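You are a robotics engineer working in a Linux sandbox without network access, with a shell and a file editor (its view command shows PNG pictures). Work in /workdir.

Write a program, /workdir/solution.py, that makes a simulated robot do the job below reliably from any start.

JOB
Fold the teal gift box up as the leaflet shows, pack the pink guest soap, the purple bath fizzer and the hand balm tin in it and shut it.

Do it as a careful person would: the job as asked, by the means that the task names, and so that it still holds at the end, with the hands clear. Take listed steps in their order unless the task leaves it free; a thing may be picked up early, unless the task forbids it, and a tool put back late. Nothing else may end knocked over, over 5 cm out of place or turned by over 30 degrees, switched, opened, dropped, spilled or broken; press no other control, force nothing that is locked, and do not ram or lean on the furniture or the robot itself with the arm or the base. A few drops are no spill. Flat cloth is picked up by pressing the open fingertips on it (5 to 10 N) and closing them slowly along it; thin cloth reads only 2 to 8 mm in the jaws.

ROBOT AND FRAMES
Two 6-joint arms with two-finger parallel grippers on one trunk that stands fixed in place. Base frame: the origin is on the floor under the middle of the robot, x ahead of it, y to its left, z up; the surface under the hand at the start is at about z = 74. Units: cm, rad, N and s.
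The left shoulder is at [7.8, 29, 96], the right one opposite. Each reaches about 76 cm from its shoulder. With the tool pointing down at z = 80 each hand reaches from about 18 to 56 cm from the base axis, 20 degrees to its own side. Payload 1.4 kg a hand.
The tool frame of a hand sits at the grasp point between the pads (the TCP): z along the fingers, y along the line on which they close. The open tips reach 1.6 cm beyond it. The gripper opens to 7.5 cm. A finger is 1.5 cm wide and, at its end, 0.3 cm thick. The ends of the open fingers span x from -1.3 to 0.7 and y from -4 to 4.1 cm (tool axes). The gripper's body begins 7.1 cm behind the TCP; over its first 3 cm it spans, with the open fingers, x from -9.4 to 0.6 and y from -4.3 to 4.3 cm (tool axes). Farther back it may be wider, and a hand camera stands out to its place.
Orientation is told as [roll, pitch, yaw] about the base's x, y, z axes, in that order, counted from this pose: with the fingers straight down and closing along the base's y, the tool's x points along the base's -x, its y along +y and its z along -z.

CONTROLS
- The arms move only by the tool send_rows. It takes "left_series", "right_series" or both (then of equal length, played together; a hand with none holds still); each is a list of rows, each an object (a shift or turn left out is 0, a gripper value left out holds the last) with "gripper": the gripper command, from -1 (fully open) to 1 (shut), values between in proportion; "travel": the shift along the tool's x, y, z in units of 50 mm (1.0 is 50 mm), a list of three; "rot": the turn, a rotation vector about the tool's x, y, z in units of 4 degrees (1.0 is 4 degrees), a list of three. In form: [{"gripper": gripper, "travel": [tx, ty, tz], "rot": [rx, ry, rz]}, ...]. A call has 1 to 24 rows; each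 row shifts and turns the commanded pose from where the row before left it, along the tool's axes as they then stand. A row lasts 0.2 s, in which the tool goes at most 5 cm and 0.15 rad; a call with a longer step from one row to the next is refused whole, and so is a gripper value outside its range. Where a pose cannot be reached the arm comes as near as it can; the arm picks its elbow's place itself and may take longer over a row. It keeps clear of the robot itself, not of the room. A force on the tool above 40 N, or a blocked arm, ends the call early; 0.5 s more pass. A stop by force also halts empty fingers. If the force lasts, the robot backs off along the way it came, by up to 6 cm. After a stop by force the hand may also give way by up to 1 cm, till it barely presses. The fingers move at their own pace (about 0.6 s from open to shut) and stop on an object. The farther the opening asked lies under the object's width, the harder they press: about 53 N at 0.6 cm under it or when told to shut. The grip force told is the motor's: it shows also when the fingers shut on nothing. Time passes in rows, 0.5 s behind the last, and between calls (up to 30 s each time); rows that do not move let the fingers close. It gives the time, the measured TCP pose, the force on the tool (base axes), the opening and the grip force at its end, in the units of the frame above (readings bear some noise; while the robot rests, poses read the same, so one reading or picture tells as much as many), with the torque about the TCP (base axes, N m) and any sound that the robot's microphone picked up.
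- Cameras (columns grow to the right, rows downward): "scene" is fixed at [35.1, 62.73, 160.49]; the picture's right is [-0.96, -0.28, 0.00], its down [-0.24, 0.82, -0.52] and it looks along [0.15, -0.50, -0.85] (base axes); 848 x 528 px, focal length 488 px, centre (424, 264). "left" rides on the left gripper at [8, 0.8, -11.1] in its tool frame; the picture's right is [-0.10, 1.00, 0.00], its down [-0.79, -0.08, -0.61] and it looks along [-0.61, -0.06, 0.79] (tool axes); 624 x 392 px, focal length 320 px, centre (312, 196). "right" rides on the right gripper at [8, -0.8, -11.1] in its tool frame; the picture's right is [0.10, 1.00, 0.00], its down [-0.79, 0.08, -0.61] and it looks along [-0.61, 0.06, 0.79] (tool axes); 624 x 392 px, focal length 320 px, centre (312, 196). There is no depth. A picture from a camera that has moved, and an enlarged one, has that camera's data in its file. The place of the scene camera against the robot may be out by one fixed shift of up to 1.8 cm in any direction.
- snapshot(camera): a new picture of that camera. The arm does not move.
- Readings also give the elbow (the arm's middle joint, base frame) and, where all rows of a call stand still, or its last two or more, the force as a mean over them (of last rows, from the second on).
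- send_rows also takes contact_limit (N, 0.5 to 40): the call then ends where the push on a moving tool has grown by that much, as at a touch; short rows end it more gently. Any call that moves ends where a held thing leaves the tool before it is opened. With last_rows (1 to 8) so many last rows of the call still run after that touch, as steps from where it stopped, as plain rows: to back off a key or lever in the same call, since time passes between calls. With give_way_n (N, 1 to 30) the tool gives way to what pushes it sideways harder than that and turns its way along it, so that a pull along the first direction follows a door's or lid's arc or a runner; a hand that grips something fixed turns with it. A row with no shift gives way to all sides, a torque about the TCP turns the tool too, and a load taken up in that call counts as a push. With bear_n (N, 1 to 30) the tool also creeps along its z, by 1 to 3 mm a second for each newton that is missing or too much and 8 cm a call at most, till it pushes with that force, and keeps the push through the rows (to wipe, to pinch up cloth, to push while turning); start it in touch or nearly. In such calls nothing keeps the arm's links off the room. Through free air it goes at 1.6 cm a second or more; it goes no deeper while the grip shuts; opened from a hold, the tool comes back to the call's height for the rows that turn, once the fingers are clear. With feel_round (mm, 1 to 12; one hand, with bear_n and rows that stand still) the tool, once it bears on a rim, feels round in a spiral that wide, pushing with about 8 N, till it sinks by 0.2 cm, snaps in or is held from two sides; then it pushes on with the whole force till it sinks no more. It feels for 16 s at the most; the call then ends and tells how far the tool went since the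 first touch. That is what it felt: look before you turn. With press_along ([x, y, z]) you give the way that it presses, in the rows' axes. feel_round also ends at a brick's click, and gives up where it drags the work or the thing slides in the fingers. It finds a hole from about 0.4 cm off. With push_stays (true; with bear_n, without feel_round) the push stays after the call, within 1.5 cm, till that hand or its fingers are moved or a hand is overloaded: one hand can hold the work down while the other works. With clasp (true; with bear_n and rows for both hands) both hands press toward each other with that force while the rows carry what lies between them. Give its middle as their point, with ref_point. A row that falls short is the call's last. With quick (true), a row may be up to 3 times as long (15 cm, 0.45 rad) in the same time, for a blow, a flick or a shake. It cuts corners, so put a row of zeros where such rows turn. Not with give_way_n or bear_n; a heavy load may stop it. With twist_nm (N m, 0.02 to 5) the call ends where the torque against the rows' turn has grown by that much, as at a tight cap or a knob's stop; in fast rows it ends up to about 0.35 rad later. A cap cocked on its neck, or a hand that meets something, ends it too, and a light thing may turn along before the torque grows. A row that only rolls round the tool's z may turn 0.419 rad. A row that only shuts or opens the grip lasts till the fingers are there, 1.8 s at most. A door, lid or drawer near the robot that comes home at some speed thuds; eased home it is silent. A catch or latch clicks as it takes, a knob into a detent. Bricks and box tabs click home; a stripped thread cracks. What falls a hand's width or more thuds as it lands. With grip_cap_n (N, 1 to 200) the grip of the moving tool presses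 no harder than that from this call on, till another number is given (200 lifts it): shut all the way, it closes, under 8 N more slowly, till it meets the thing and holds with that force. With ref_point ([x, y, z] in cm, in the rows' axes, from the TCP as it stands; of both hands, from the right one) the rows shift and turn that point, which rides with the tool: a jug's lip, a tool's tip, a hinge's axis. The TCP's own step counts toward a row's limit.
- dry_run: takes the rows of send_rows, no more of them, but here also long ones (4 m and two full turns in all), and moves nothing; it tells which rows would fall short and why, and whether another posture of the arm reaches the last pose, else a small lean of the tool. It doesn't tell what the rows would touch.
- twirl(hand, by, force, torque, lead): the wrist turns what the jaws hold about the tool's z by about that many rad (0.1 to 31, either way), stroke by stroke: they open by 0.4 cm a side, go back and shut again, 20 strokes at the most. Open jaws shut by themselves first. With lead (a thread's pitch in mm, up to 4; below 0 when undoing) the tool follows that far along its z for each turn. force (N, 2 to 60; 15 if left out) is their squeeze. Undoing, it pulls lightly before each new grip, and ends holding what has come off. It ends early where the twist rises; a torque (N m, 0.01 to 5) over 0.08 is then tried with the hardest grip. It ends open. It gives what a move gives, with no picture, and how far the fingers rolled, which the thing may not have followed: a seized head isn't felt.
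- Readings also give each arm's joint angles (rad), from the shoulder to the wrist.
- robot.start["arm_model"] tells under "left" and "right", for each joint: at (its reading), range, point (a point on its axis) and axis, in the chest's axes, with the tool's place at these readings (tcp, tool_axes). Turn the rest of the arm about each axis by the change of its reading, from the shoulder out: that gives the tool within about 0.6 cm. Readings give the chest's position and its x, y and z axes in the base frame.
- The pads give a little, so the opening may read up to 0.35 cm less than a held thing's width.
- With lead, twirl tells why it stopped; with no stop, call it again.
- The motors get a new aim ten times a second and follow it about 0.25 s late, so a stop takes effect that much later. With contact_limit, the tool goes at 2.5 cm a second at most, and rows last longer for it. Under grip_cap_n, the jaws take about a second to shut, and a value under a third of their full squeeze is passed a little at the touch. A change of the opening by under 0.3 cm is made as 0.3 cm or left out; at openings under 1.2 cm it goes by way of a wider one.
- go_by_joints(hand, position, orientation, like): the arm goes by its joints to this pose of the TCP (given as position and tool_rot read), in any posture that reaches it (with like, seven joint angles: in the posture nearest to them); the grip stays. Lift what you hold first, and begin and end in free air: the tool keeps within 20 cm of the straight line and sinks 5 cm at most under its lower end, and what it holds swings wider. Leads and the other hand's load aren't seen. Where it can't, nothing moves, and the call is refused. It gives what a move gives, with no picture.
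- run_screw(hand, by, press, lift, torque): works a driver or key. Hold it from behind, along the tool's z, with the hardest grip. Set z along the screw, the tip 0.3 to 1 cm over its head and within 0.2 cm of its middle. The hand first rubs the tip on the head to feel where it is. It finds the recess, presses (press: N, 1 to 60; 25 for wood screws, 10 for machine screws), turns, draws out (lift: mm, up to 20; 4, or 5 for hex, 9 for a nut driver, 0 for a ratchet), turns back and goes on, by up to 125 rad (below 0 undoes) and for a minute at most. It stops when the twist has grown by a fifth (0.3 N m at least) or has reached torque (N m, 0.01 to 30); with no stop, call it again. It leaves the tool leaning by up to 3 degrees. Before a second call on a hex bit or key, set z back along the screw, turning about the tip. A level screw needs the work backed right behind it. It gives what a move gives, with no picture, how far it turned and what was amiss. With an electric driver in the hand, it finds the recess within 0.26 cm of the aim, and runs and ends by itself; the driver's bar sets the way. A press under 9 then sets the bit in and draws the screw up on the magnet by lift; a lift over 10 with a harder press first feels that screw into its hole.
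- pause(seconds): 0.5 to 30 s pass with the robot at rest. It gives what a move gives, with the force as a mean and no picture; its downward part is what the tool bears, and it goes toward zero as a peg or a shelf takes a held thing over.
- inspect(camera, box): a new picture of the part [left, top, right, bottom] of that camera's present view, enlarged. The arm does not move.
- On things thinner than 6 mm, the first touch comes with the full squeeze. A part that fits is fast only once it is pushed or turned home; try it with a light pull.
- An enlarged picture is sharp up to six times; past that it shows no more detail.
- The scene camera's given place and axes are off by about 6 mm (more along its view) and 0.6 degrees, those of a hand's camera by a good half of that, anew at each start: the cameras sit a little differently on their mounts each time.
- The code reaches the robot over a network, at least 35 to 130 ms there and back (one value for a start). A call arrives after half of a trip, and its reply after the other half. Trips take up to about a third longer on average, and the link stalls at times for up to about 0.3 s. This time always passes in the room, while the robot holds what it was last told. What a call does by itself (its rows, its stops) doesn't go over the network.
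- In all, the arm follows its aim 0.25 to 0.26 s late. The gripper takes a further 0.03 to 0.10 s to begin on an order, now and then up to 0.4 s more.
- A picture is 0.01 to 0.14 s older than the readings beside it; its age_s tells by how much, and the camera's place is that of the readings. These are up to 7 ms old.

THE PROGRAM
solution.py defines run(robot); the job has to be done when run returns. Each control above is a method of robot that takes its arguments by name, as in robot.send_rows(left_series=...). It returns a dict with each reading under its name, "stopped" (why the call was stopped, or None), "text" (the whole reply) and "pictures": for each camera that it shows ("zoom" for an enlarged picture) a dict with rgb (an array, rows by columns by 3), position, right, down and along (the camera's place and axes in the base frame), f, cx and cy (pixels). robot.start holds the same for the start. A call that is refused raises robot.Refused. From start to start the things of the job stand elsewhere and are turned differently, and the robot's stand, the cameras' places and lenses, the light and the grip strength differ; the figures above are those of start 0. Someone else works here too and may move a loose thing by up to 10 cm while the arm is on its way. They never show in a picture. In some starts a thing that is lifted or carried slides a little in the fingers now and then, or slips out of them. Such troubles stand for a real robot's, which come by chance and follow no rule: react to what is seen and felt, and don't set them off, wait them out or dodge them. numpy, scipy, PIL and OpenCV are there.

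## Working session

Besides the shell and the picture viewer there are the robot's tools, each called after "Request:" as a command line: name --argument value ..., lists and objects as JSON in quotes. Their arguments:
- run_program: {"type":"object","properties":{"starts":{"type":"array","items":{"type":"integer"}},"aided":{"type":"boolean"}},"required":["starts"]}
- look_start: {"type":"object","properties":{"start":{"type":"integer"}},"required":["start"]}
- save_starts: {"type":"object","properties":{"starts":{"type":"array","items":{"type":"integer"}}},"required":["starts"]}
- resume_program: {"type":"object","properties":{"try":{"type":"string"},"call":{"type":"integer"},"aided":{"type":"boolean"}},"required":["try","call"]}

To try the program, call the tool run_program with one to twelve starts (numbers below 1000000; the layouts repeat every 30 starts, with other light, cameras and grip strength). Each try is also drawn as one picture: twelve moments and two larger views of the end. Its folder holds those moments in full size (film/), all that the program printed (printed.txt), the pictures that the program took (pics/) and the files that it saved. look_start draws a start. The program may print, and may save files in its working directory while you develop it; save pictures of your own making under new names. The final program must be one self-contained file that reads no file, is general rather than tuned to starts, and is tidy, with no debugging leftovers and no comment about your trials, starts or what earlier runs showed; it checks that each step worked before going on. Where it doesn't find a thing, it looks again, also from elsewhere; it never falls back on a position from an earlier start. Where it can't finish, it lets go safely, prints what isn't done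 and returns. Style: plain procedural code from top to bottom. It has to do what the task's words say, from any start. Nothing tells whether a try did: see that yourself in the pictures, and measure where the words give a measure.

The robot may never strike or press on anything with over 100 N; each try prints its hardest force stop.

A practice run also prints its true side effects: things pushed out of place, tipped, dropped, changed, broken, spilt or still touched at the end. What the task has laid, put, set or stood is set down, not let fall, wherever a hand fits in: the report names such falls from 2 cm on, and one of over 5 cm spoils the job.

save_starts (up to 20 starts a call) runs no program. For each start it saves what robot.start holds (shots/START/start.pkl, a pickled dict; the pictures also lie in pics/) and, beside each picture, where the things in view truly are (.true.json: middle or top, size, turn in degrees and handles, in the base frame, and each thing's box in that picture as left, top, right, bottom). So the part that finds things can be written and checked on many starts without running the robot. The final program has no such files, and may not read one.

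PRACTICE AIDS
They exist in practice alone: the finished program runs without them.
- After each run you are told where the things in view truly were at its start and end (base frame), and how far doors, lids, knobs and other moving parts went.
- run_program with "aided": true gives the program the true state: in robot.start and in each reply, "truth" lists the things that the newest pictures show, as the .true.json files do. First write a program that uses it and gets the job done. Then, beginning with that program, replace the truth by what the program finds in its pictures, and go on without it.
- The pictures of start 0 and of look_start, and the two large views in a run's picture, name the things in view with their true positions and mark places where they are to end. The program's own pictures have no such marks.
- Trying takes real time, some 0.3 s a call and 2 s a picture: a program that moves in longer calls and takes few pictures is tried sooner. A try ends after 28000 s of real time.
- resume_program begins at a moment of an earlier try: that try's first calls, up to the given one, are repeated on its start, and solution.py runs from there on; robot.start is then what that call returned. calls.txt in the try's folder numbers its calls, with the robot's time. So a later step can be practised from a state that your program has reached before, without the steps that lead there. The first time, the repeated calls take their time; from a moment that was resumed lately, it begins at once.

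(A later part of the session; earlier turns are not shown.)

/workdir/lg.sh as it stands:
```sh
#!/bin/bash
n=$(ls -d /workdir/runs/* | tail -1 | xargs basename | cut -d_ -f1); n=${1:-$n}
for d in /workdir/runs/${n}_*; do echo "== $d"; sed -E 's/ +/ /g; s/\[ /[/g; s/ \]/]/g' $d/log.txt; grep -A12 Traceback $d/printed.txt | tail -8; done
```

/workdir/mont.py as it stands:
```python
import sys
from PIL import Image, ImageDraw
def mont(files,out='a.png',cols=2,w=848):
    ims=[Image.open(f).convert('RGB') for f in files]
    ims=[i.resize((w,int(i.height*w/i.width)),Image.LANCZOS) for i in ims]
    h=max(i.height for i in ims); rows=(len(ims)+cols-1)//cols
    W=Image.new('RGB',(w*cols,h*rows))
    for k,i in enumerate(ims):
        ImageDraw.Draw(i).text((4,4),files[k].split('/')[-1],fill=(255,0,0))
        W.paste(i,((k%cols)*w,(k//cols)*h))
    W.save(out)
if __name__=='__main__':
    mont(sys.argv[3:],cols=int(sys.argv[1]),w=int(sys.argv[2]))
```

Request:
resume_program --try "044_start48" --call 196 --aided true

```text
start 48: the program ran to its end; ended at 427 s after 12 calls; force stops 0; side effects: none; picture: runs/045_start48/film.png
truly, at the start (base frame, cm): teal gift box middle [41.6, 11.6, 74.1], turned 17.0 degrees; pink guest soap middle [29.4, -14.4, 75.2], turned -113.0 degrees; teal gift box inside top [41.5, 11.8, 74.3], turned 17.0 degrees; purple bath fizzer middle [48.6, -14.2, 75.1], turned 37.0 degrees; hand balm tin middle [52.4, -26.2, 75.0], turned 71.0 degrees; teal gift box left side middle [29.8, 8.0, 74.1], turned to 0.0 degrees (shut 90.0, open 0.0); teal gift box left back ear middle [26.7, 18.3, 74.1], turned to 0.0 degrees (shut 90.0, open 0.0); teal gift box left front ear middle [32.9, -2.3, 74.1], turned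 to -0.0 degrees (shut 90.0, open 0.0); teal gift box back wall middle [38.4, 22.0, 74.1], turned to -0.0 degrees (shut 90.0, open 0.0); teal gift box front wall middle [44.7, 1.2, 74.1], turned to -0.0 degrees (shut 90.0, open 0.0); teal gift box left lid wing middle [24.5, 28.9, 74.1], turned to 0.0 degrees (shut 90.0, open 0.0); teal gift box wall top middle [45.6, -1.6, 74.1], turned to -0.0 degrees (shut 90.0, open 0.0); teal gift box inner wall middle [46.4, -4.4, 74.1], turned to -0.0 degrees (shut 90.0, open 0.0); teal gift box lid middle [35.4, 31.8, 74.1], turned to 0.0 degrees (shut 90.0, open 0.0); teal gift box right side middle [53.3, 15.2, 74.1], turned to 0.0 degrees (shut 90.0, open 0.0); teal gift box right back ear middle [50.2, 25.5, 74.1], turned to 0.0 degrees (shut 90.0, open 0.0)
truly, at the end (base frame, cm): teal gift box middle [38.0, 0.7, 74.2], turned -1.0 degrees; pink guest soap middle [33.2, -34.2, 75.2], turned 179.0 degrees; teal gift box inside top [38.0, 0.8, 74.3], turned -1.0 degrees; purple bath fizzer middle [43.7, -35.5, 75.1], turned 37.0 degrees; hand balm tin middle [52.4, -26.2, 75.0], turned 71.0 degrees; teal gift box lid flap middle [38.8, 31.6, 74.2], turned to 0.0 degrees (shut 90.0, open 0.0); teal gift box left lid wing middle [27.3, 22.4, 74.2], turned to 1.1 degrees (shut 90.0, open 0.0); teal gift box lid middle [38.5, 21.8, 74.1], turned to 0.0 degrees (shut 90.0, open 0.0); teal gift box left back ear middle [31.4, 9.1, 76.8], turned to 81.6 degrees (shut 90.0, open 0.0); teal gift box right lid wing middle [49.8, 21.8, 74.2], turned to 1.1 degrees (shut 90.0, open 0.0); teal gift box back wall middle [38.2, 11.5, 74.2], turned to -0.0 degrees (shut 90.0, open 0.0); teal gift box wall top middle [37.8, -7.2, 79.6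], turned to 69.9 degrees (shut 90.0, open 0.0); teal gift box left front ear middle [31.1, -7.0, 76.8], turned to 89.6 degrees (shut 90.0, open 0.0); teal gift box front wall middle [37.8, -7.5, 76.8], turned to 89.8 degrees (shut 90.0, open 0.0); teal gift box inner wall middle [37.8, -6.8, 77.1], turned to 108.1 degrees (shut 90.0, open 0.0); teal gift box right back ear middle [44.9, 8.8, 76.8], turned to 81.3 degrees (shut 90.0, open 0.0)
truly, parts that move: teal gift box left side turns from 90 (shut) to 0 (open) degrees: 0 at the start, 0 to 90.4 on the way, 90.3 at the end; teal gift box left back ear turns from 90 (shut) to 0 (open) degrees: 0 at the start, 0 to 81.9 on the way, 81.6 at the end; teal gift box left front ear turns from 90 (shut) to 0 (open) degrees: -0 at the start, -0 to 96.8 on the way, 89.6 at the end; teal gift box back wall turns from 90 (shut) to 0 (open) degrees: -0 at the start, -0.2 to 0.2 on the way, -0 at the end; teal gift box front wall turns from 90 (shut) to 0 (open) degrees: -0 at the start, -0 to 90.8 on the way, 89.8 at the end; teal gift box left lid wing turns from 90 (shut) to 0 (open) degrees: 0 at the start, 0 to 1.1 on the way, 1.1 at the end; teal gift box wall top turns from 90 (shut) to 0 (open) degrees: -0 at the start, -0 to 98.2 on the way, 69.9 at the end; teal gift box inner wall turns from 90 (shut) to 0 (open) degrees: -0 at the start, -0 to 108.6 on the way, 108.1 at the end
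```

```bash
cd /workdir; ./lg.sh | cut -c1-250; d=$(ls -d runs/* | tail -1); python3 mont.py 2 700 $d/pics/*right.png $d/pics/*zoom.png
```

```text
== /workdir/runs/045_start48
416 press R[-1.31 -7.82 5.64] F[0.2 0.1 -5.1] box[0. 0.] -0 t0 
417 f10 R[-1.35 -7.77 5.66] F[0.3 -0.1 -10.5] box[0. 0.] -0 t0 
["right joints allow a turn about the tool's z of: [2.967, -1.222]"] ['stopped', 'text', 'time_s', "right joints allow a turn about the tool's z of", 'chest position', 'chest axes', 'truth', 'pictures']
418 f15 R[-1.31 -7.8 5.65] F[0.3 -0.2 -15.7] box[0. 0.] -0 t0 
["right joints allow a turn about the tool's z of: [2.967, -1.222]"] ['stopped', 'text', 'time_s', "right joints allow a turn about the tool's z of", 'chest position', 'chest axes', 'truth', 'pictures']
419 f20 R[-1.46 -7.64 5.66] F[0.3 -0.3 -20.6] box[0. 0.] -0 t0 inner=108.2
["right joints allow a turn about the tool's z of: [2.967, -1.222]"] ['stopped', 'text', 'time_s', "right joints allow a turn about the tool's z of", 'chest position', 'chest axes', 'truth', 'pictures']
420 f25 R[-1.35 -7.8 5.66] F[0.2 -0.3 -25.8] box[0. 0.] -0 t0 top=70.1
["right joints allow a turn about the tool's z of: [2.967, -1.222]"] ['stopped', 'text', 'time_s', "right joints allow a turn about the tool's z of", 'chest position', 'chest axes', 'truth', 'pictures']
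421 f30 R[-1.54 -7.91 5.51] F[-0.1 -0.5 -29.9] box[0. 0.] -0 t0 inner=107.9
["right joints allow a turn about the tool's z of: [2.967, -1.222]"] ['stopped', 'text', 'time_s', "right joints allow a turn about the tool's z of", 'chest position', 'chest axes', 'truth', 'pictures']
423 gone R[-1.56 -7.93 11.38] F[0.1 0.2 0.1] box[0. 0.] -0 t0 
427 look box[0. 0.] -0 t0 
CP tray call 208 t 427.1
```

View /workdir/a.png

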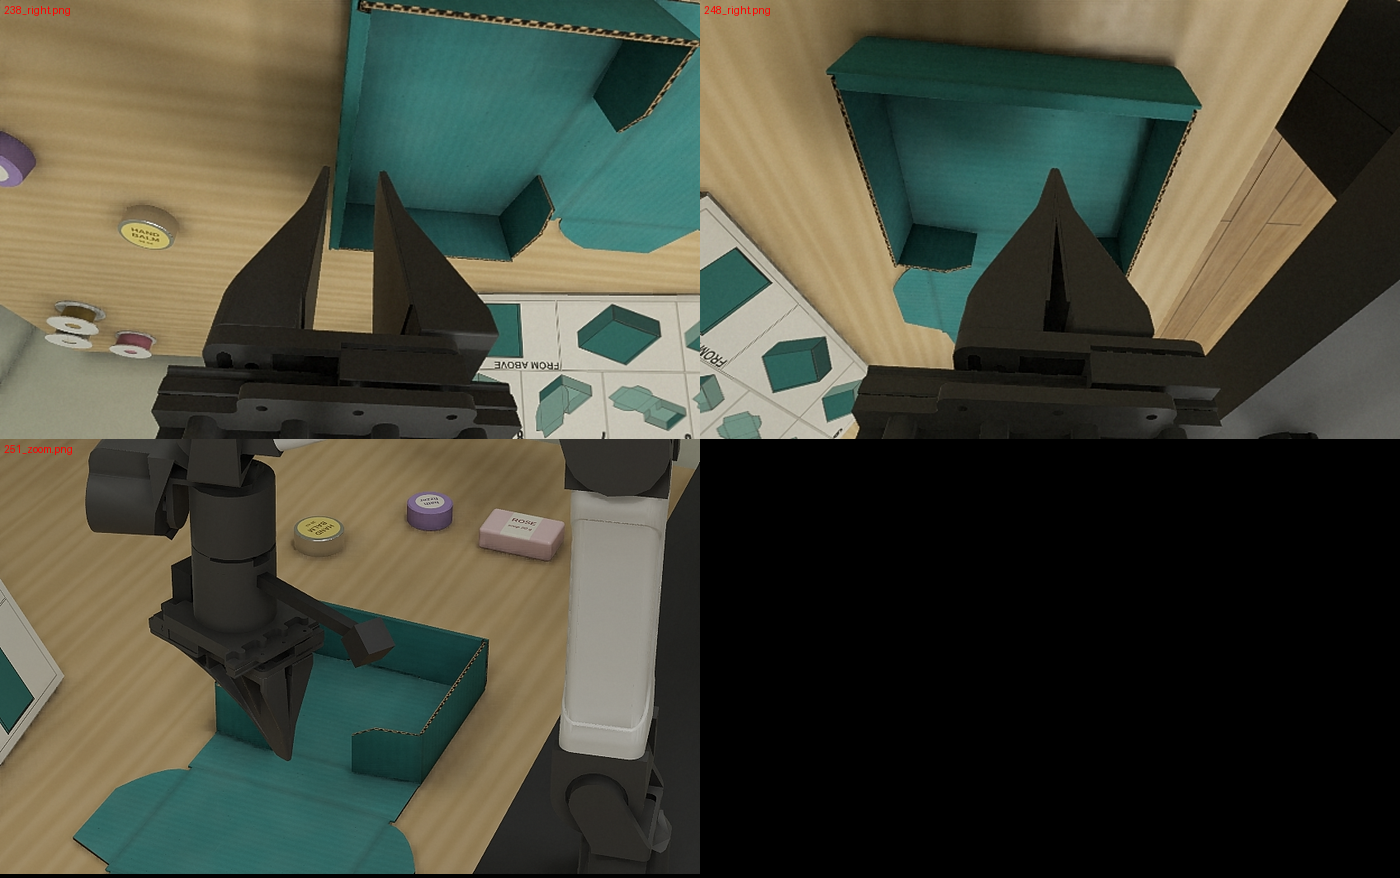

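```bash
cd /workdir; ls; cat build.py; cat src/a_core.py src/b_model.py
```

```text
a.png
all.png
b.png
build.py
d2.py
d3.py
d4.py
design.py
dev.py
exp.py
exph.py
exph_old.py
kin1.py
kin2.py
kin3.py
lg.sh
mock.py
mont.py
o1.txt
o2.txt
obs.pkl
obs2.pkl
pics
plat.py
rect.py
rect2.py
runs
shape.py
shots
solution.py
src
start0
stiff.py
t.py
tips.py
import sys
parts=[open(f'/workdir/src/{f}.py').read() for f in ['a_core','b_model','c_vis','d_move','e_cal']]
parts+=[open(f).read() for f in sys.argv[1:]]
open('/workdir/solution.py','w').write(''.join(parts))
import numpy as np
import cv2
from scipy.spatial.transform import Rotation

TABLE = 74.0
HANDS = ("left", "right")
SIDE = {"left": 1, "right": -1}
TIP = np.array([0.0, 0.0, 1.6])           # middle of the shut fingertips, tool frame
APEXES = np.array([[0.55, -3.9, 1.6], [0.55, 3.9, 1.6]])    # the open fingertips' corners on the camera's side
UP = np.array([0.0, 0.0, 1.0])
TEAL = 0.3                                # log(green / red) above which a pixel is card


# ---------------------------------------------------------------- geometry

def unit(v):
    v = np.asarray(v, float)
    return v / np.linalg.norm(v)


def cross(a, b):
    return np.array([a[1] * b[2] - a[2] * b[1], a[2] * b[0] - a[0] * b[2], a[0] * b[1] - a[1] * b[0]])


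def turn(vec):
    """Rotation matrix of a rotation vector (rad)."""
    return cv2.Rodrigues(np.asarray(vec, float))[0]


def turn_vec(rot):
    return Rotation.from_matrix(rot).as_rotvec()


def pose(rot=None, at=(0, 0, 0)):
    T = np.eye(4)
    if rot is not None:
        T[:3, :3] = rot
    T[:3, 3] = at
    return T


def inv(T):
    return pose(T[:3, :3].T, -T[:3, :3].T @ T[:3, 3])


def apply(T, points):
    return np.asarray(points, float) @ T[:3, :3].T + T[:3, 3]


def about(point, vec):
    """Pose that turns by a rotation vector about an axis through a point."""
    rot = turn(vec)
    return pose(rot, point - rot @ point)


def nudge(x):
    """Pose of a shift and a rotation vector."""
    return pose(turn(x[3:]), x[:3])


def flat_pose(x, y, yaw_deg):
    return pose(turn(UP * np.radians(yaw_deg)), (x, y, TABLE))


def yaw_of(T):
    return np.degrees(np.arctan2(T[1, 0], T[0, 0]))


def wrap(deg):
    return (deg + 180.0) % 360.0 - 180.0


def blend(A, B, t):
    rot = A[:3, :3] @ turn(t * turn_vec(A[:3, :3].T @ B[:3, :3]))
    return pose(rot, A[:3, 3] + t * (B[:3, 3] - A[:3, 3]))


def heading(deg):
    return np.array([np.cos(np.radians(deg)), np.sin(np.radians(deg)), 0.0])


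def aim(face, lean=0.0, toward=0.0):
    """Tool axes: fingers down and camera on the side `face` (degrees about z), then the
    fingers swung by `lean` degrees toward the direction `toward`."""
    x = heading(face)
    rot = np.stack([x, cross(-UP, x), -UP], axis=1)
    return turn(cross(heading(toward), UP) * np.radians(lean)) @ rot


def tool_at(point, rot, on_tool=TIP):
    """Tool pose that brings the point `on_tool` to `point`."""
    return pose(rot, np.asarray(point, float) - rot @ on_tool)


# ---------------------------------------------------------------- arms

def other(hand):
    return HANDS[hand == "left"]


def make_arm(start, hand):
    model = start["arm_model"][hand]
    used = [0, 1, 3, 4, 5, 6]
    chest = pose(np.array(start["chest axes"]).T, start["chest position"])
    u, _, vt = np.linalg.svd(np.array(model["tool_axes"]).T)
    return {"at": np.array(model["at"])[used], "range": np.array(model["range"])[used],
            "point": apply(chest, np.array(model["point"])[used]),
            "axis": np.array([unit(chest[:3, :3] @ model["axis"][i]) for i in used]),
            "tool": chest @ pose(u @ vt, model["tcp"])}


def forward(arm, q):
    """Tool pose, and a point and the direction of each joint's axis."""
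    T = np.eye(4)
    points, axes = [], []
    for p, a, d in zip(arm["point"], arm["axis"], q - arm["at"]):
        points.append(T[:3, :3] @ p + T[:3, 3])
        axes.append(T[:3, :3] @ a)
        T = T @ about(p, a * d)
    return T @ arm["tool"], np.array(points), np.array(axes)


def solve_joints(arm, goal, q, limits=None):
    """Joint angles nearest to a tool pose, and by how much (cm) they miss it."""
    q = np.array(q, float)
    low, high = (arm["range"] if limits is None else limits).T
    for _ in range(40):
        T, points, axes = forward(arm, q)
        err = np.r_[goal[:3, 3] - T[:3, 3], 15 * turn_vec(goal[:3, :3] @ T[:3, :3].T)]
        miss = np.linalg.norm(err)
        if miss < 0.02:
            break
        J = np.vstack([np.cross(axes, T[:3, 3] - points).T, 15 * axes.T])
        slope = J.T @ err
        J = J * ~(((q <= low) & (slope < 0)) | ((q >= high) & (slope > 0)))
        step = np.linalg.solve(J.T @ J + 0.5 * np.eye(6), J.T @ err)
        moved = np.clip(q + step * 0.4 / max(0.4, np.abs(step).max()), low, high)
        if np.abs(moved - q).max() < 2e-4:
            break
        q = moved
    return q, miss


def read_pose(reply, hand):
    rot = Rotation.from_euler("xyz", reply[hand + "_tool_rot"]).as_matrix()
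    return pose(rot @ np.diag([-1.0, 1.0, -1.0]), reply[hand + "_position"])


def read_joints(reply, hand):
    return np.array(reply[hand + "_joint angles"])[[0, 1, 3, 4, 5, 6]]


# ---------------------------------------------------------------- the blank

THICK = 0.26


def mirrored(outline):
    return [(-u, v) for u, v in reversed(outline)]


def both_halves(half):
    return half + mirrored(half)


def make_panels():
    """Each panel of the flat blank: parent, a point of its crease, the crease's direction, outline.
    Box frame: origin under the middle of the floor, u across, v toward the lid, z up."""
    panels = {"floor": (None, (0, 0), (1, 0, 0), both_halves([(9.65, -8.15), (9.65, 8.15)])),
              "front": ("floor", (0, -8.15), (-1, 0, 0), both_halves([(9.75, -13.45), (9.7, -8.15)])),
              "top": ("front", (0, -13.45), (-1, 0, 0), both_halves([(9.3, -14.2), (9.3, -13.45)])),
              "inner": ("top", (0, -14.2), (-1, 0, 0),
                        both_halves([(3.4, -19.3), (3.8, -19.62), (6.8, -19.62), (7.2, -19.3),
                                     (9.0, -19.3), (9.3, -14.2)])),
              "back": ("floor", (0, 8.15), (1, 0, 0), both_halves([(9.6, 8.15), (9.6, 13.45)])),
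              "lid": ("back", (0, 13.45), (1, 0, 0), both_halves([(9.2, 13.45), (9.2, 28.8)])),
              "flap": ("lid", (0, 28.8), (1, 0, 0), both_halves([(8.65, 28.8), (7.5, 33.25)]))}
    for s, sign in (("+", 1), ("-", -1)):
        for name, parent, at, axis, outline in (
                ("side", "floor", (9.65, 0), (0, -sign, 0), [(9.65, -7.9), (14.9, -7.9), (14.9, 7.9), (9.65, 7.9)]),
                ("front ear", "side" + s, (0, -7.9), (-1, 0, 0),
                 [(9.9, -7.9), (9.9, -13.85), (13.65, -13.85), (14.7, -11.8), (14.7, -7.9)]),
                ("back ear", "side" + s, (0, 7.9), (1, 0, 0),
                 [(14.7, 7.9), (14.7, 11.8), (13.65, 13.85), (9.9, 13.85), (9.9, 7.9)]),
                ("wing", "lid", (9.2, 0), (0, -sign, 0),
                 [(9.2, 14.1), (9.9, 14.2), (10.75, 14.65), (11.7, 15.6), (12.75, 17.25), (13.6, 19.0),
                  (13.6, 26.3), (9.2, 28.2)])):
            panels[name + s] = (parent, (sign * at[0], at[1]), axis, outline if sign > 0 else mirrored(outline))
    return {name: {"parent": parent, "crease": np.array([*at, THICK / 2]), "axis": np.array(axis, float),
                   "outline": np.array(outline)} for name, (parent, at, axis, outline) in panels.items()}


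PANELS = make_panels()
SLOTS = [np.array([(a, -7.85), (a, -7.35), (b, -7.35), (b, -7.85)]) for a, b in ((3.55, 7.15), (-7.15, -3.55))]


def panel_poses(folds):
    """Pose of each panel in the box frame, for the creases' angles (degrees)."""
    poses = {"floor": np.eye(4)}
    for name, panel in PANELS.items():
        if panel["parent"]:
            poses[name] = poses[panel["parent"]] @ about(panel["crease"], panel["axis"] * np.radians(folds.get(name, 0)))
    return poses


def inside(points, outline):
    """Which 2-D points lie in a polygon."""
    a, b = outline, np.roll(outline, -1, axis=0)
    x, y = points[:, :1], points[:, 1:2]
    slope = (b[:, 0] - a[:, 0]) / (b[:, 1] - a[:, 1] + 1e-12)
    return (((a[:, 1] > y) != (b[:, 1] > y)) & (x < a[:, 0] + slope * (y - a[:, 1]))).sum(1) % 2 == 1


def make_rim(spacing=0.6):
    """Points along all panels' outlines: panel index, place, outward normal, and whether it is a crease."""
    index, places, normals = [], [], []
    loops = [(i, p["outline"]) for i, p in enumerate(PANELS.values())] + [(0, slot) for slot in SLOTS]
    for i, outline in loops:
        for a, b in zip(outline, np.roll(outline, -1, axis=0)):
            count = int(round(np.linalg.norm(b - a) / spacing))
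            for t in (np.arange(count) + 0.5) / max(count, 1):
                index.append(i)
                places.append([*(a + t * (b - a)), THICK / 2])
                normals.append(unit([b[1] - a[1], a[0] - b[0], 0]))
    index, places, normals = np.array(index), np.array(places), np.array(normals)
    beyond = (places + 0.05 * normals)[:, :2]
    crease = np.any([inside(beyond, p["outline"]) & (index != i) for i, p in enumerate(PANELS.values())], axis=0)
    return {"panel": index, "at": places, "out": normals, "crease": crease}


RIM = make_rim()
```

```bash
cd /workdir; cat src/d_move.py src/e_cal.py
```

```text
# ---------------------------------------------------------------- moving

STIFFNESS = np.array([80.0, 80, 80, 10, 10, 10])          # of the joints' control, N m per rad
FLEX = np.radians([0.15, 0.05, 0.02, 0.6, 0.55, 0.4])      # beyond the motors, rad per N m
FRICTION = np.array([0.4, 0.7, 0.7, 0.06, 0.06, 0.06])    # N m
NO_PUSH = np.zeros(3)


def connect(robot):
    start = robot.start
    rig = {"robot": robot, "reply": start,
           "arm": {h: make_arm(start, h) for h in HANDS},
           "command": {h: read_pose(start, h) for h in HANDS},
           "width": {h: start[h + "_grip_width"] for h in HANDS},
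           "dq": {h: np.zeros(6) for h in HANDS}, "aim": {}, "tip": {h: TIP for h in HANDS},
           "mount": {camera: np.zeros(6) for camera in HANDS + ("scene",)}, "cast": {}}
    return rig


def motor_torque(rig, hand):
    q = read_joints(rig["reply"], hand)
    return STIFFNESS * (solve_joints(rig["arm"][hand], rig["command"][hand], q)[0] - q)


def joints(rig, hand):
    """The true joint angles."""
    return read_joints(rig["reply"], hand) + rig["dq"][hand] - FLEX * motor_torque(rig, hand)


def actual(rig, hand):
    arm, reply = rig["arm"][hand], rig["reply"]
    return forward(arm, joints(rig, hand))[0] @ inv(forward(arm, read_joints(reply, hand))[0]) @ read_pose(reply, hand)


def levers(arm, q, tip):
    """Joint torques (N m) per newton at the fingertips."""
    T, points, axes = forward(arm, q)
    return np.cross(axes, apply(T, tip) - points) / 100


def felt(rig, hand):
    """The force that the fingertips exert, from how far the joints lag behind their command."""
    lever = levers(rig["arm"][hand], read_joints(rig["reply"], hand), rig["tip"][hand])
    return np.linalg.lstsq(lever / FRICTION[:, None], motor_torque(rig, hand) / FRICTION, rcond=None)[0]


def aimed(rig, hand):
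    return rig["aim"].get(hand) or (actual(rig, hand), NO_PUSH, rig["width"][hand])


def limits(rig, hand):
    """The range of the true joint angles that moves are planned in: short of the ends, the elbow never straight."""
    span = rig["arm"][hand]["range"] + rig["dq"][hand][:, None] + (0.05, -0.05)
    span[2, 0] = 0.55
    return span


def command_for(rig, hand, q, push):
    """The pose to command so that the arm stands at the true joint angles q and exerts the force `push`."""
    arm = rig["arm"][hand]
    return forward(arm, q - rig["dq"][hand] + levers(arm, q, rig["tip"][hand]) @ push * (1 / STIFFNESS + FLEX))[0]


def rows_between(A, B, step=4.9, twist=0.145):
    d = inv(A) @ B
    return max(1, int(np.ceil(max(np.linalg.norm(d[:3, 3]) / step, np.linalg.norm(turn_vec(d[:3, :3])) / twist) - 1e-6)))


def send(rig, commands, **options):
    """Plays equally long lists of (commanded pose, opening) for one or both hands."""
    rows = {h: [] for h in commands}
    for goals in zip(*commands.values()):
        count = max(rows_between(rig["command"][h], goal) for h, (goal, _) in zip(commands, goals))
        for hand, (goal, width) in zip(commands, goals):
            first = rig["command"][hand]
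            for t in (np.arange(count) + 1) / count:
                step = inv(rig["command"][hand]) @ blend(first, goal, t)
                rig["command"][hand], rig["width"][hand] = blend(first, goal, t), width
                rows[hand].append({"travel": (step[:3, 3] / 5).tolist(), "gripper": float(np.clip(1 - width / 3.75, -1, 1)),
                                   "rot": (np.degrees(turn_vec(step[:3, :3])) / 4).tolist()})
    for first in range(0, len(rows[hand]), 24):
        rig["reply"] = rig["robot"].send_rows(**{h + "_series": r[first:first + 24] for h, r in rows.items()}, **options)
        if rig["reply"]["stopped"] or "short" in rig["reply"]["text"]:
            log("  STOP", rig["reply"]["time_s"], rig["reply"]["stopped"], [l[:200] for l in rig["reply"]["text"].split("\n") if "short" in l])
            for hand in HANDS if rig["reply"]["stopped"] else commands:
                rig["command"][hand] = read_pose(rig["reply"], hand)
                rig["aim"].pop(hand, None)
            return False
    return True


def glide(rig, paths, step=2.5, **options):
    """Moves through waypoints (tool pose, force to exert, opening or None), `step` cm a row."""
    commands = {h: [] for h in paths}
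    last = {h: aimed(rig, h) for h in paths}
    q = {h: joints(rig, h) for h in paths}
    for k in range(max(len(p) for p in paths.values())):
        goals = {h: p[min(k, len(p) - 1)] for h, p in paths.items()}
        goals = {h: (T, push, last[h][2] if width is None else width) for h, (T, push, width) in goals.items()}
        count = max(max(rows_between(last[h][0], goals[h][0], step, min(0.13, 0.08 * step + 0.03)),
                        int(np.ceil(np.linalg.norm(goals[h][1] - last[h][1]) / (4 * step)))) for h in paths)
        for h in paths:
            (A, push_a, width_a), (B, push_b, width_b) = last[h], goals[h]
            for t in (np.arange(count) + 1) / count:
                q[h], miss = solve_joints(rig["arm"][h], blend(A, B, t), q[h], limits(rig, h))
                if miss > 0.3 and t == 1: log("  MISS", h, round(miss, 1), q[h])
                commands[h].append((command_for(rig, h, q[h], push_a + t * (push_b - push_a)), width_a + t * (width_b - width_a)))
        last = goals
    rig["aim"].update(last)
    return send(rig, commands, **options)


def best_joints(rig, hand, T, q=None):
    """Joint angles for a pose, with the wrist rolled whichever way reaches it, and their miss."""
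    q = joints(rig, hand) if q is None else q
    best = None
    for roll in (q[5], -1.4, 0, 1.4):
        found = solve_joints(rig["arm"][hand], T, np.r_[q[:5], roll], limits(rig, hand))
        if best is None or found[1] < best[1] - 0.05:
            best = found
        if found[1] < 0.05:
            break
    return best


def transit(rig, goals, height=11):
    """Goes up to `height` above the table, over to each goal by the joints, and down to it."""
    paths = {}
    for hand, (T, _, width) in goals.items():
        arm, now = rig["arm"][hand], actual(rig, hand)
        first, last = (pose(P[:3, :3], (*P[:2, 3], max(P[2, 3], TABLE + height + TIP[2]))) for P in (now, T))
        qa = solve_joints(arm, first, joints(rig, hand), limits(rig, hand))[0]
        qb = best_joints(rig, hand, last, qa)[0]
        paths[hand] = [(now, NO_PUSH, None), (forward(arm, qa)[0], NO_PUSH, None)]
        paths[hand] += [(forward(arm, qa + t * (qb - qa))[0], NO_PUSH, width) for t in (0.25, 0.5, 0.75, 1)] + [(T, NO_PUSH, None)] * 2
    return glide(rig, paths, 3.5)


def park(rig, hand):
    s = SIDE[hand]
    T = tool_at((28, 36 * s, 94), aim(180 - 20 * s))
    if np.linalg.norm(actual(rig, hand)[:3, 3] - T[:3, 3]) > 3:
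        transit(rig, {hand: (T, NO_PUSH, None)})


# ---------------------------------------------------------------- calibration

SPREAD = np.r_[np.radians([0.8, 0.8, 1.0, 2.0, 2.0, 4.0]), [0.4] * 3, np.radians([0.4] * 3)]    # joints, camera mount
ARM_NOISE = np.r_[[0.1] * 3, np.radians([0.3] * 3)]


def take(rig, camera):
    """A new picture, with the camera's true pose as far as it is known."""
    picture = dict(rig["robot"].snapshot(camera=camera)["pictures"][camera], cast=rig["cast"].get(camera, 0))
    picture["pose"] = camera_pose(picture) @ nudge(rig["mount"][camera])
    if camera in HANDS:
        picture["pose"] = actual(rig, camera) @ inv(read_pose(rig["reply"], camera)) @ picture["pose"]
    return picture


def least_squares(residuals, x, rounds=3):
    for _ in range(rounds):
        now = residuals(x)
        J = np.array([(residuals(x + 1e-4 * e) - now) / 1e-4 for e in np.eye(len(x))]).T
        x = x - np.linalg.lstsq(J, now, rcond=None)[0]
    return x


def view_error(rig, sight, offsets, box):
    """How far a measured view of the box is from the one that follows from the arm's joints, in units of its noise."""
    tool = forward(rig["arm"][sight["hand"]], sight["joints"] + offsets[:6])[0]
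    d = sight["view"] @ inv(box) @ tool @ sight["mount"] @ nudge(offsets[6:])
    return sight["weight"] @ np.r_[d[:3, 3], turn_vec(d[:3, :3])]


def calibrate(rig, sights, box, apexes):
    """Finds the offsets of both arms' joints and cameras together with the blank's pose; gives that and the worst misfit."""
    def unpack(x):
        return box @ nudge(np.r_[x[:2], 0, 0, 0, x[2]]), {"left": x[3:15], "right": x[15:]}

    def residuals(x):
        B, offsets = unpack(x)
        parts = [x[:3] / (2.0, 2.0, 0.05), x[3:] / np.tile(SPREAD, 2)]
        parts += [view_error(rig, sight, offsets[sight["hand"]], B) for sight in sights]
        for hand, (picture, mount, places) in apexes.items():
            parts.append((pixels(picture, apply(inv(mount @ nudge(offsets[hand][6:])), APEXES)) - places).ravel() / 1.5)
        return np.concatenate(parts)

    x = np.concatenate([np.zeros(3)] + [np.r_[rig["dq"][h], rig["mount"][h]] for h in HANDS])
    B, offsets = unpack(least_squares(residuals, x, 2))
    for hand in HANDS:
        rig["dq"][hand], rig["mount"][hand] = offsets[hand][:6], offsets[hand][6:]
    return B, [np.linalg.norm(view_error(rig, sight, offsets[sight["hand"]], B)) for sight in sights]


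def sight_flat(rig, hand, box, rough):
    """Takes a picture of the flat blank and measures the camera's pose against it; None if that fails."""
    picture = take(rig, hand)
    if hand not in rig["cast"]:
        picture["cast"] = rig["cast"][hand] = colour_cast(picture, picture["pose"])
    view = inv(picture["pose"]) @ box
    guesses = np.random.default_rng(0).normal(size=(12 if rough else 3, 6)) * (1, 1, 1, 0.04, 0.04, 0.06)
    fits = [fit_flat(picture, nudge(x * (k > 0)) @ view, (40, 24, 12, 6, 3, 3)) for k, x in enumerate(guesses)]
    view, information, agreeing = max(fits, key=lambda fit: fit[2])
    log("  sight", hand, agreeing, [f[2] for f in fits])
    if agreeing < 60:
        return None
    arm, reply = rig["arm"][hand], rig["reply"]
    noise = 9 * np.linalg.inv(information) + np.diag(ARM_NOISE ** 2)
    return {"hand": hand, "picture": picture, "view": view, "joints": joints(rig, hand) - rig["dq"][hand],
            "mount": inv(forward(arm, read_joints(reply, hand))[0]) @ camera_pose(picture),
            "weight": np.linalg.cholesky(np.linalg.inv(noise)).T}


def within_reach(rig, hand, T):
    """The pose, drawn toward the shoulder until the arm reaches it with ease."""
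    T = T.copy()
    for _ in range(12):
        q, miss = best_joints(rig, hand, T)
        if miss < 0.1 and q[2] > 0.8:
            break
        T[:2, 3] += 2 * unit((24, 24 * SIDE[hand]) - T[:2, 3])
    return T


def survey(rig, box):
    """Looks at the flat blank with both hands from several sides and calibrates on it. Gives its pose, or None."""
    sights, apexes = [], {}
    for hand in HANDS:
        park(rig, other(hand))
        s, pictures = SIDE[hand], []
        for face, lean, toward, height in ((0, 0, 0, 18), (60, 15, 0, 12), (0, 25, 180, 14), (-75, 0, 0, 12), (-85, 20, 90, 9), (-30, 20, -90, 10)):
            face = 180 + s * face
            at = box[:3, 3] + 5 * heading(face) + UP * height
            at[:2] = np.clip(at[:2], (32, -15), (44, 38))
            transit(rig, {hand: (within_reach(rig, hand, tool_at(at, aim(face, lean, s * toward))), NO_PUSH, 7.5)})
            sight = sight_flat(rig, hand, box, rough=len(pictures) < 3)
            if sight:
                sights.append(sight)
                pictures.append(sight["picture"])
                box, misfits = calibrate(rig, sights, box, apexes)
        if len(pictures) < 4:
            return None
        mount = inv(read_pose(rig["robot"].start, hand)) @ camera_pose(rig["robot"].start["pictures"][hand])
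        places = find_apexes(pictures, mount)
        if places is not None:
            apexes[hand] = (pictures[0], mount, places)
    box, misfits = calibrate(rig, sights, box, apexes)
    log("  misfits", np.array(misfits), {h: a[2].ravel() for h, a in apexes.items()})
    for h in HANDS: log("  ", h, np.degrees(rig["dq"][h]), rig["mount"][h][:3], np.degrees(rig["mount"][h][3:]), rig["cast"][h])
    return box if max(misfits) < 8 else None
```

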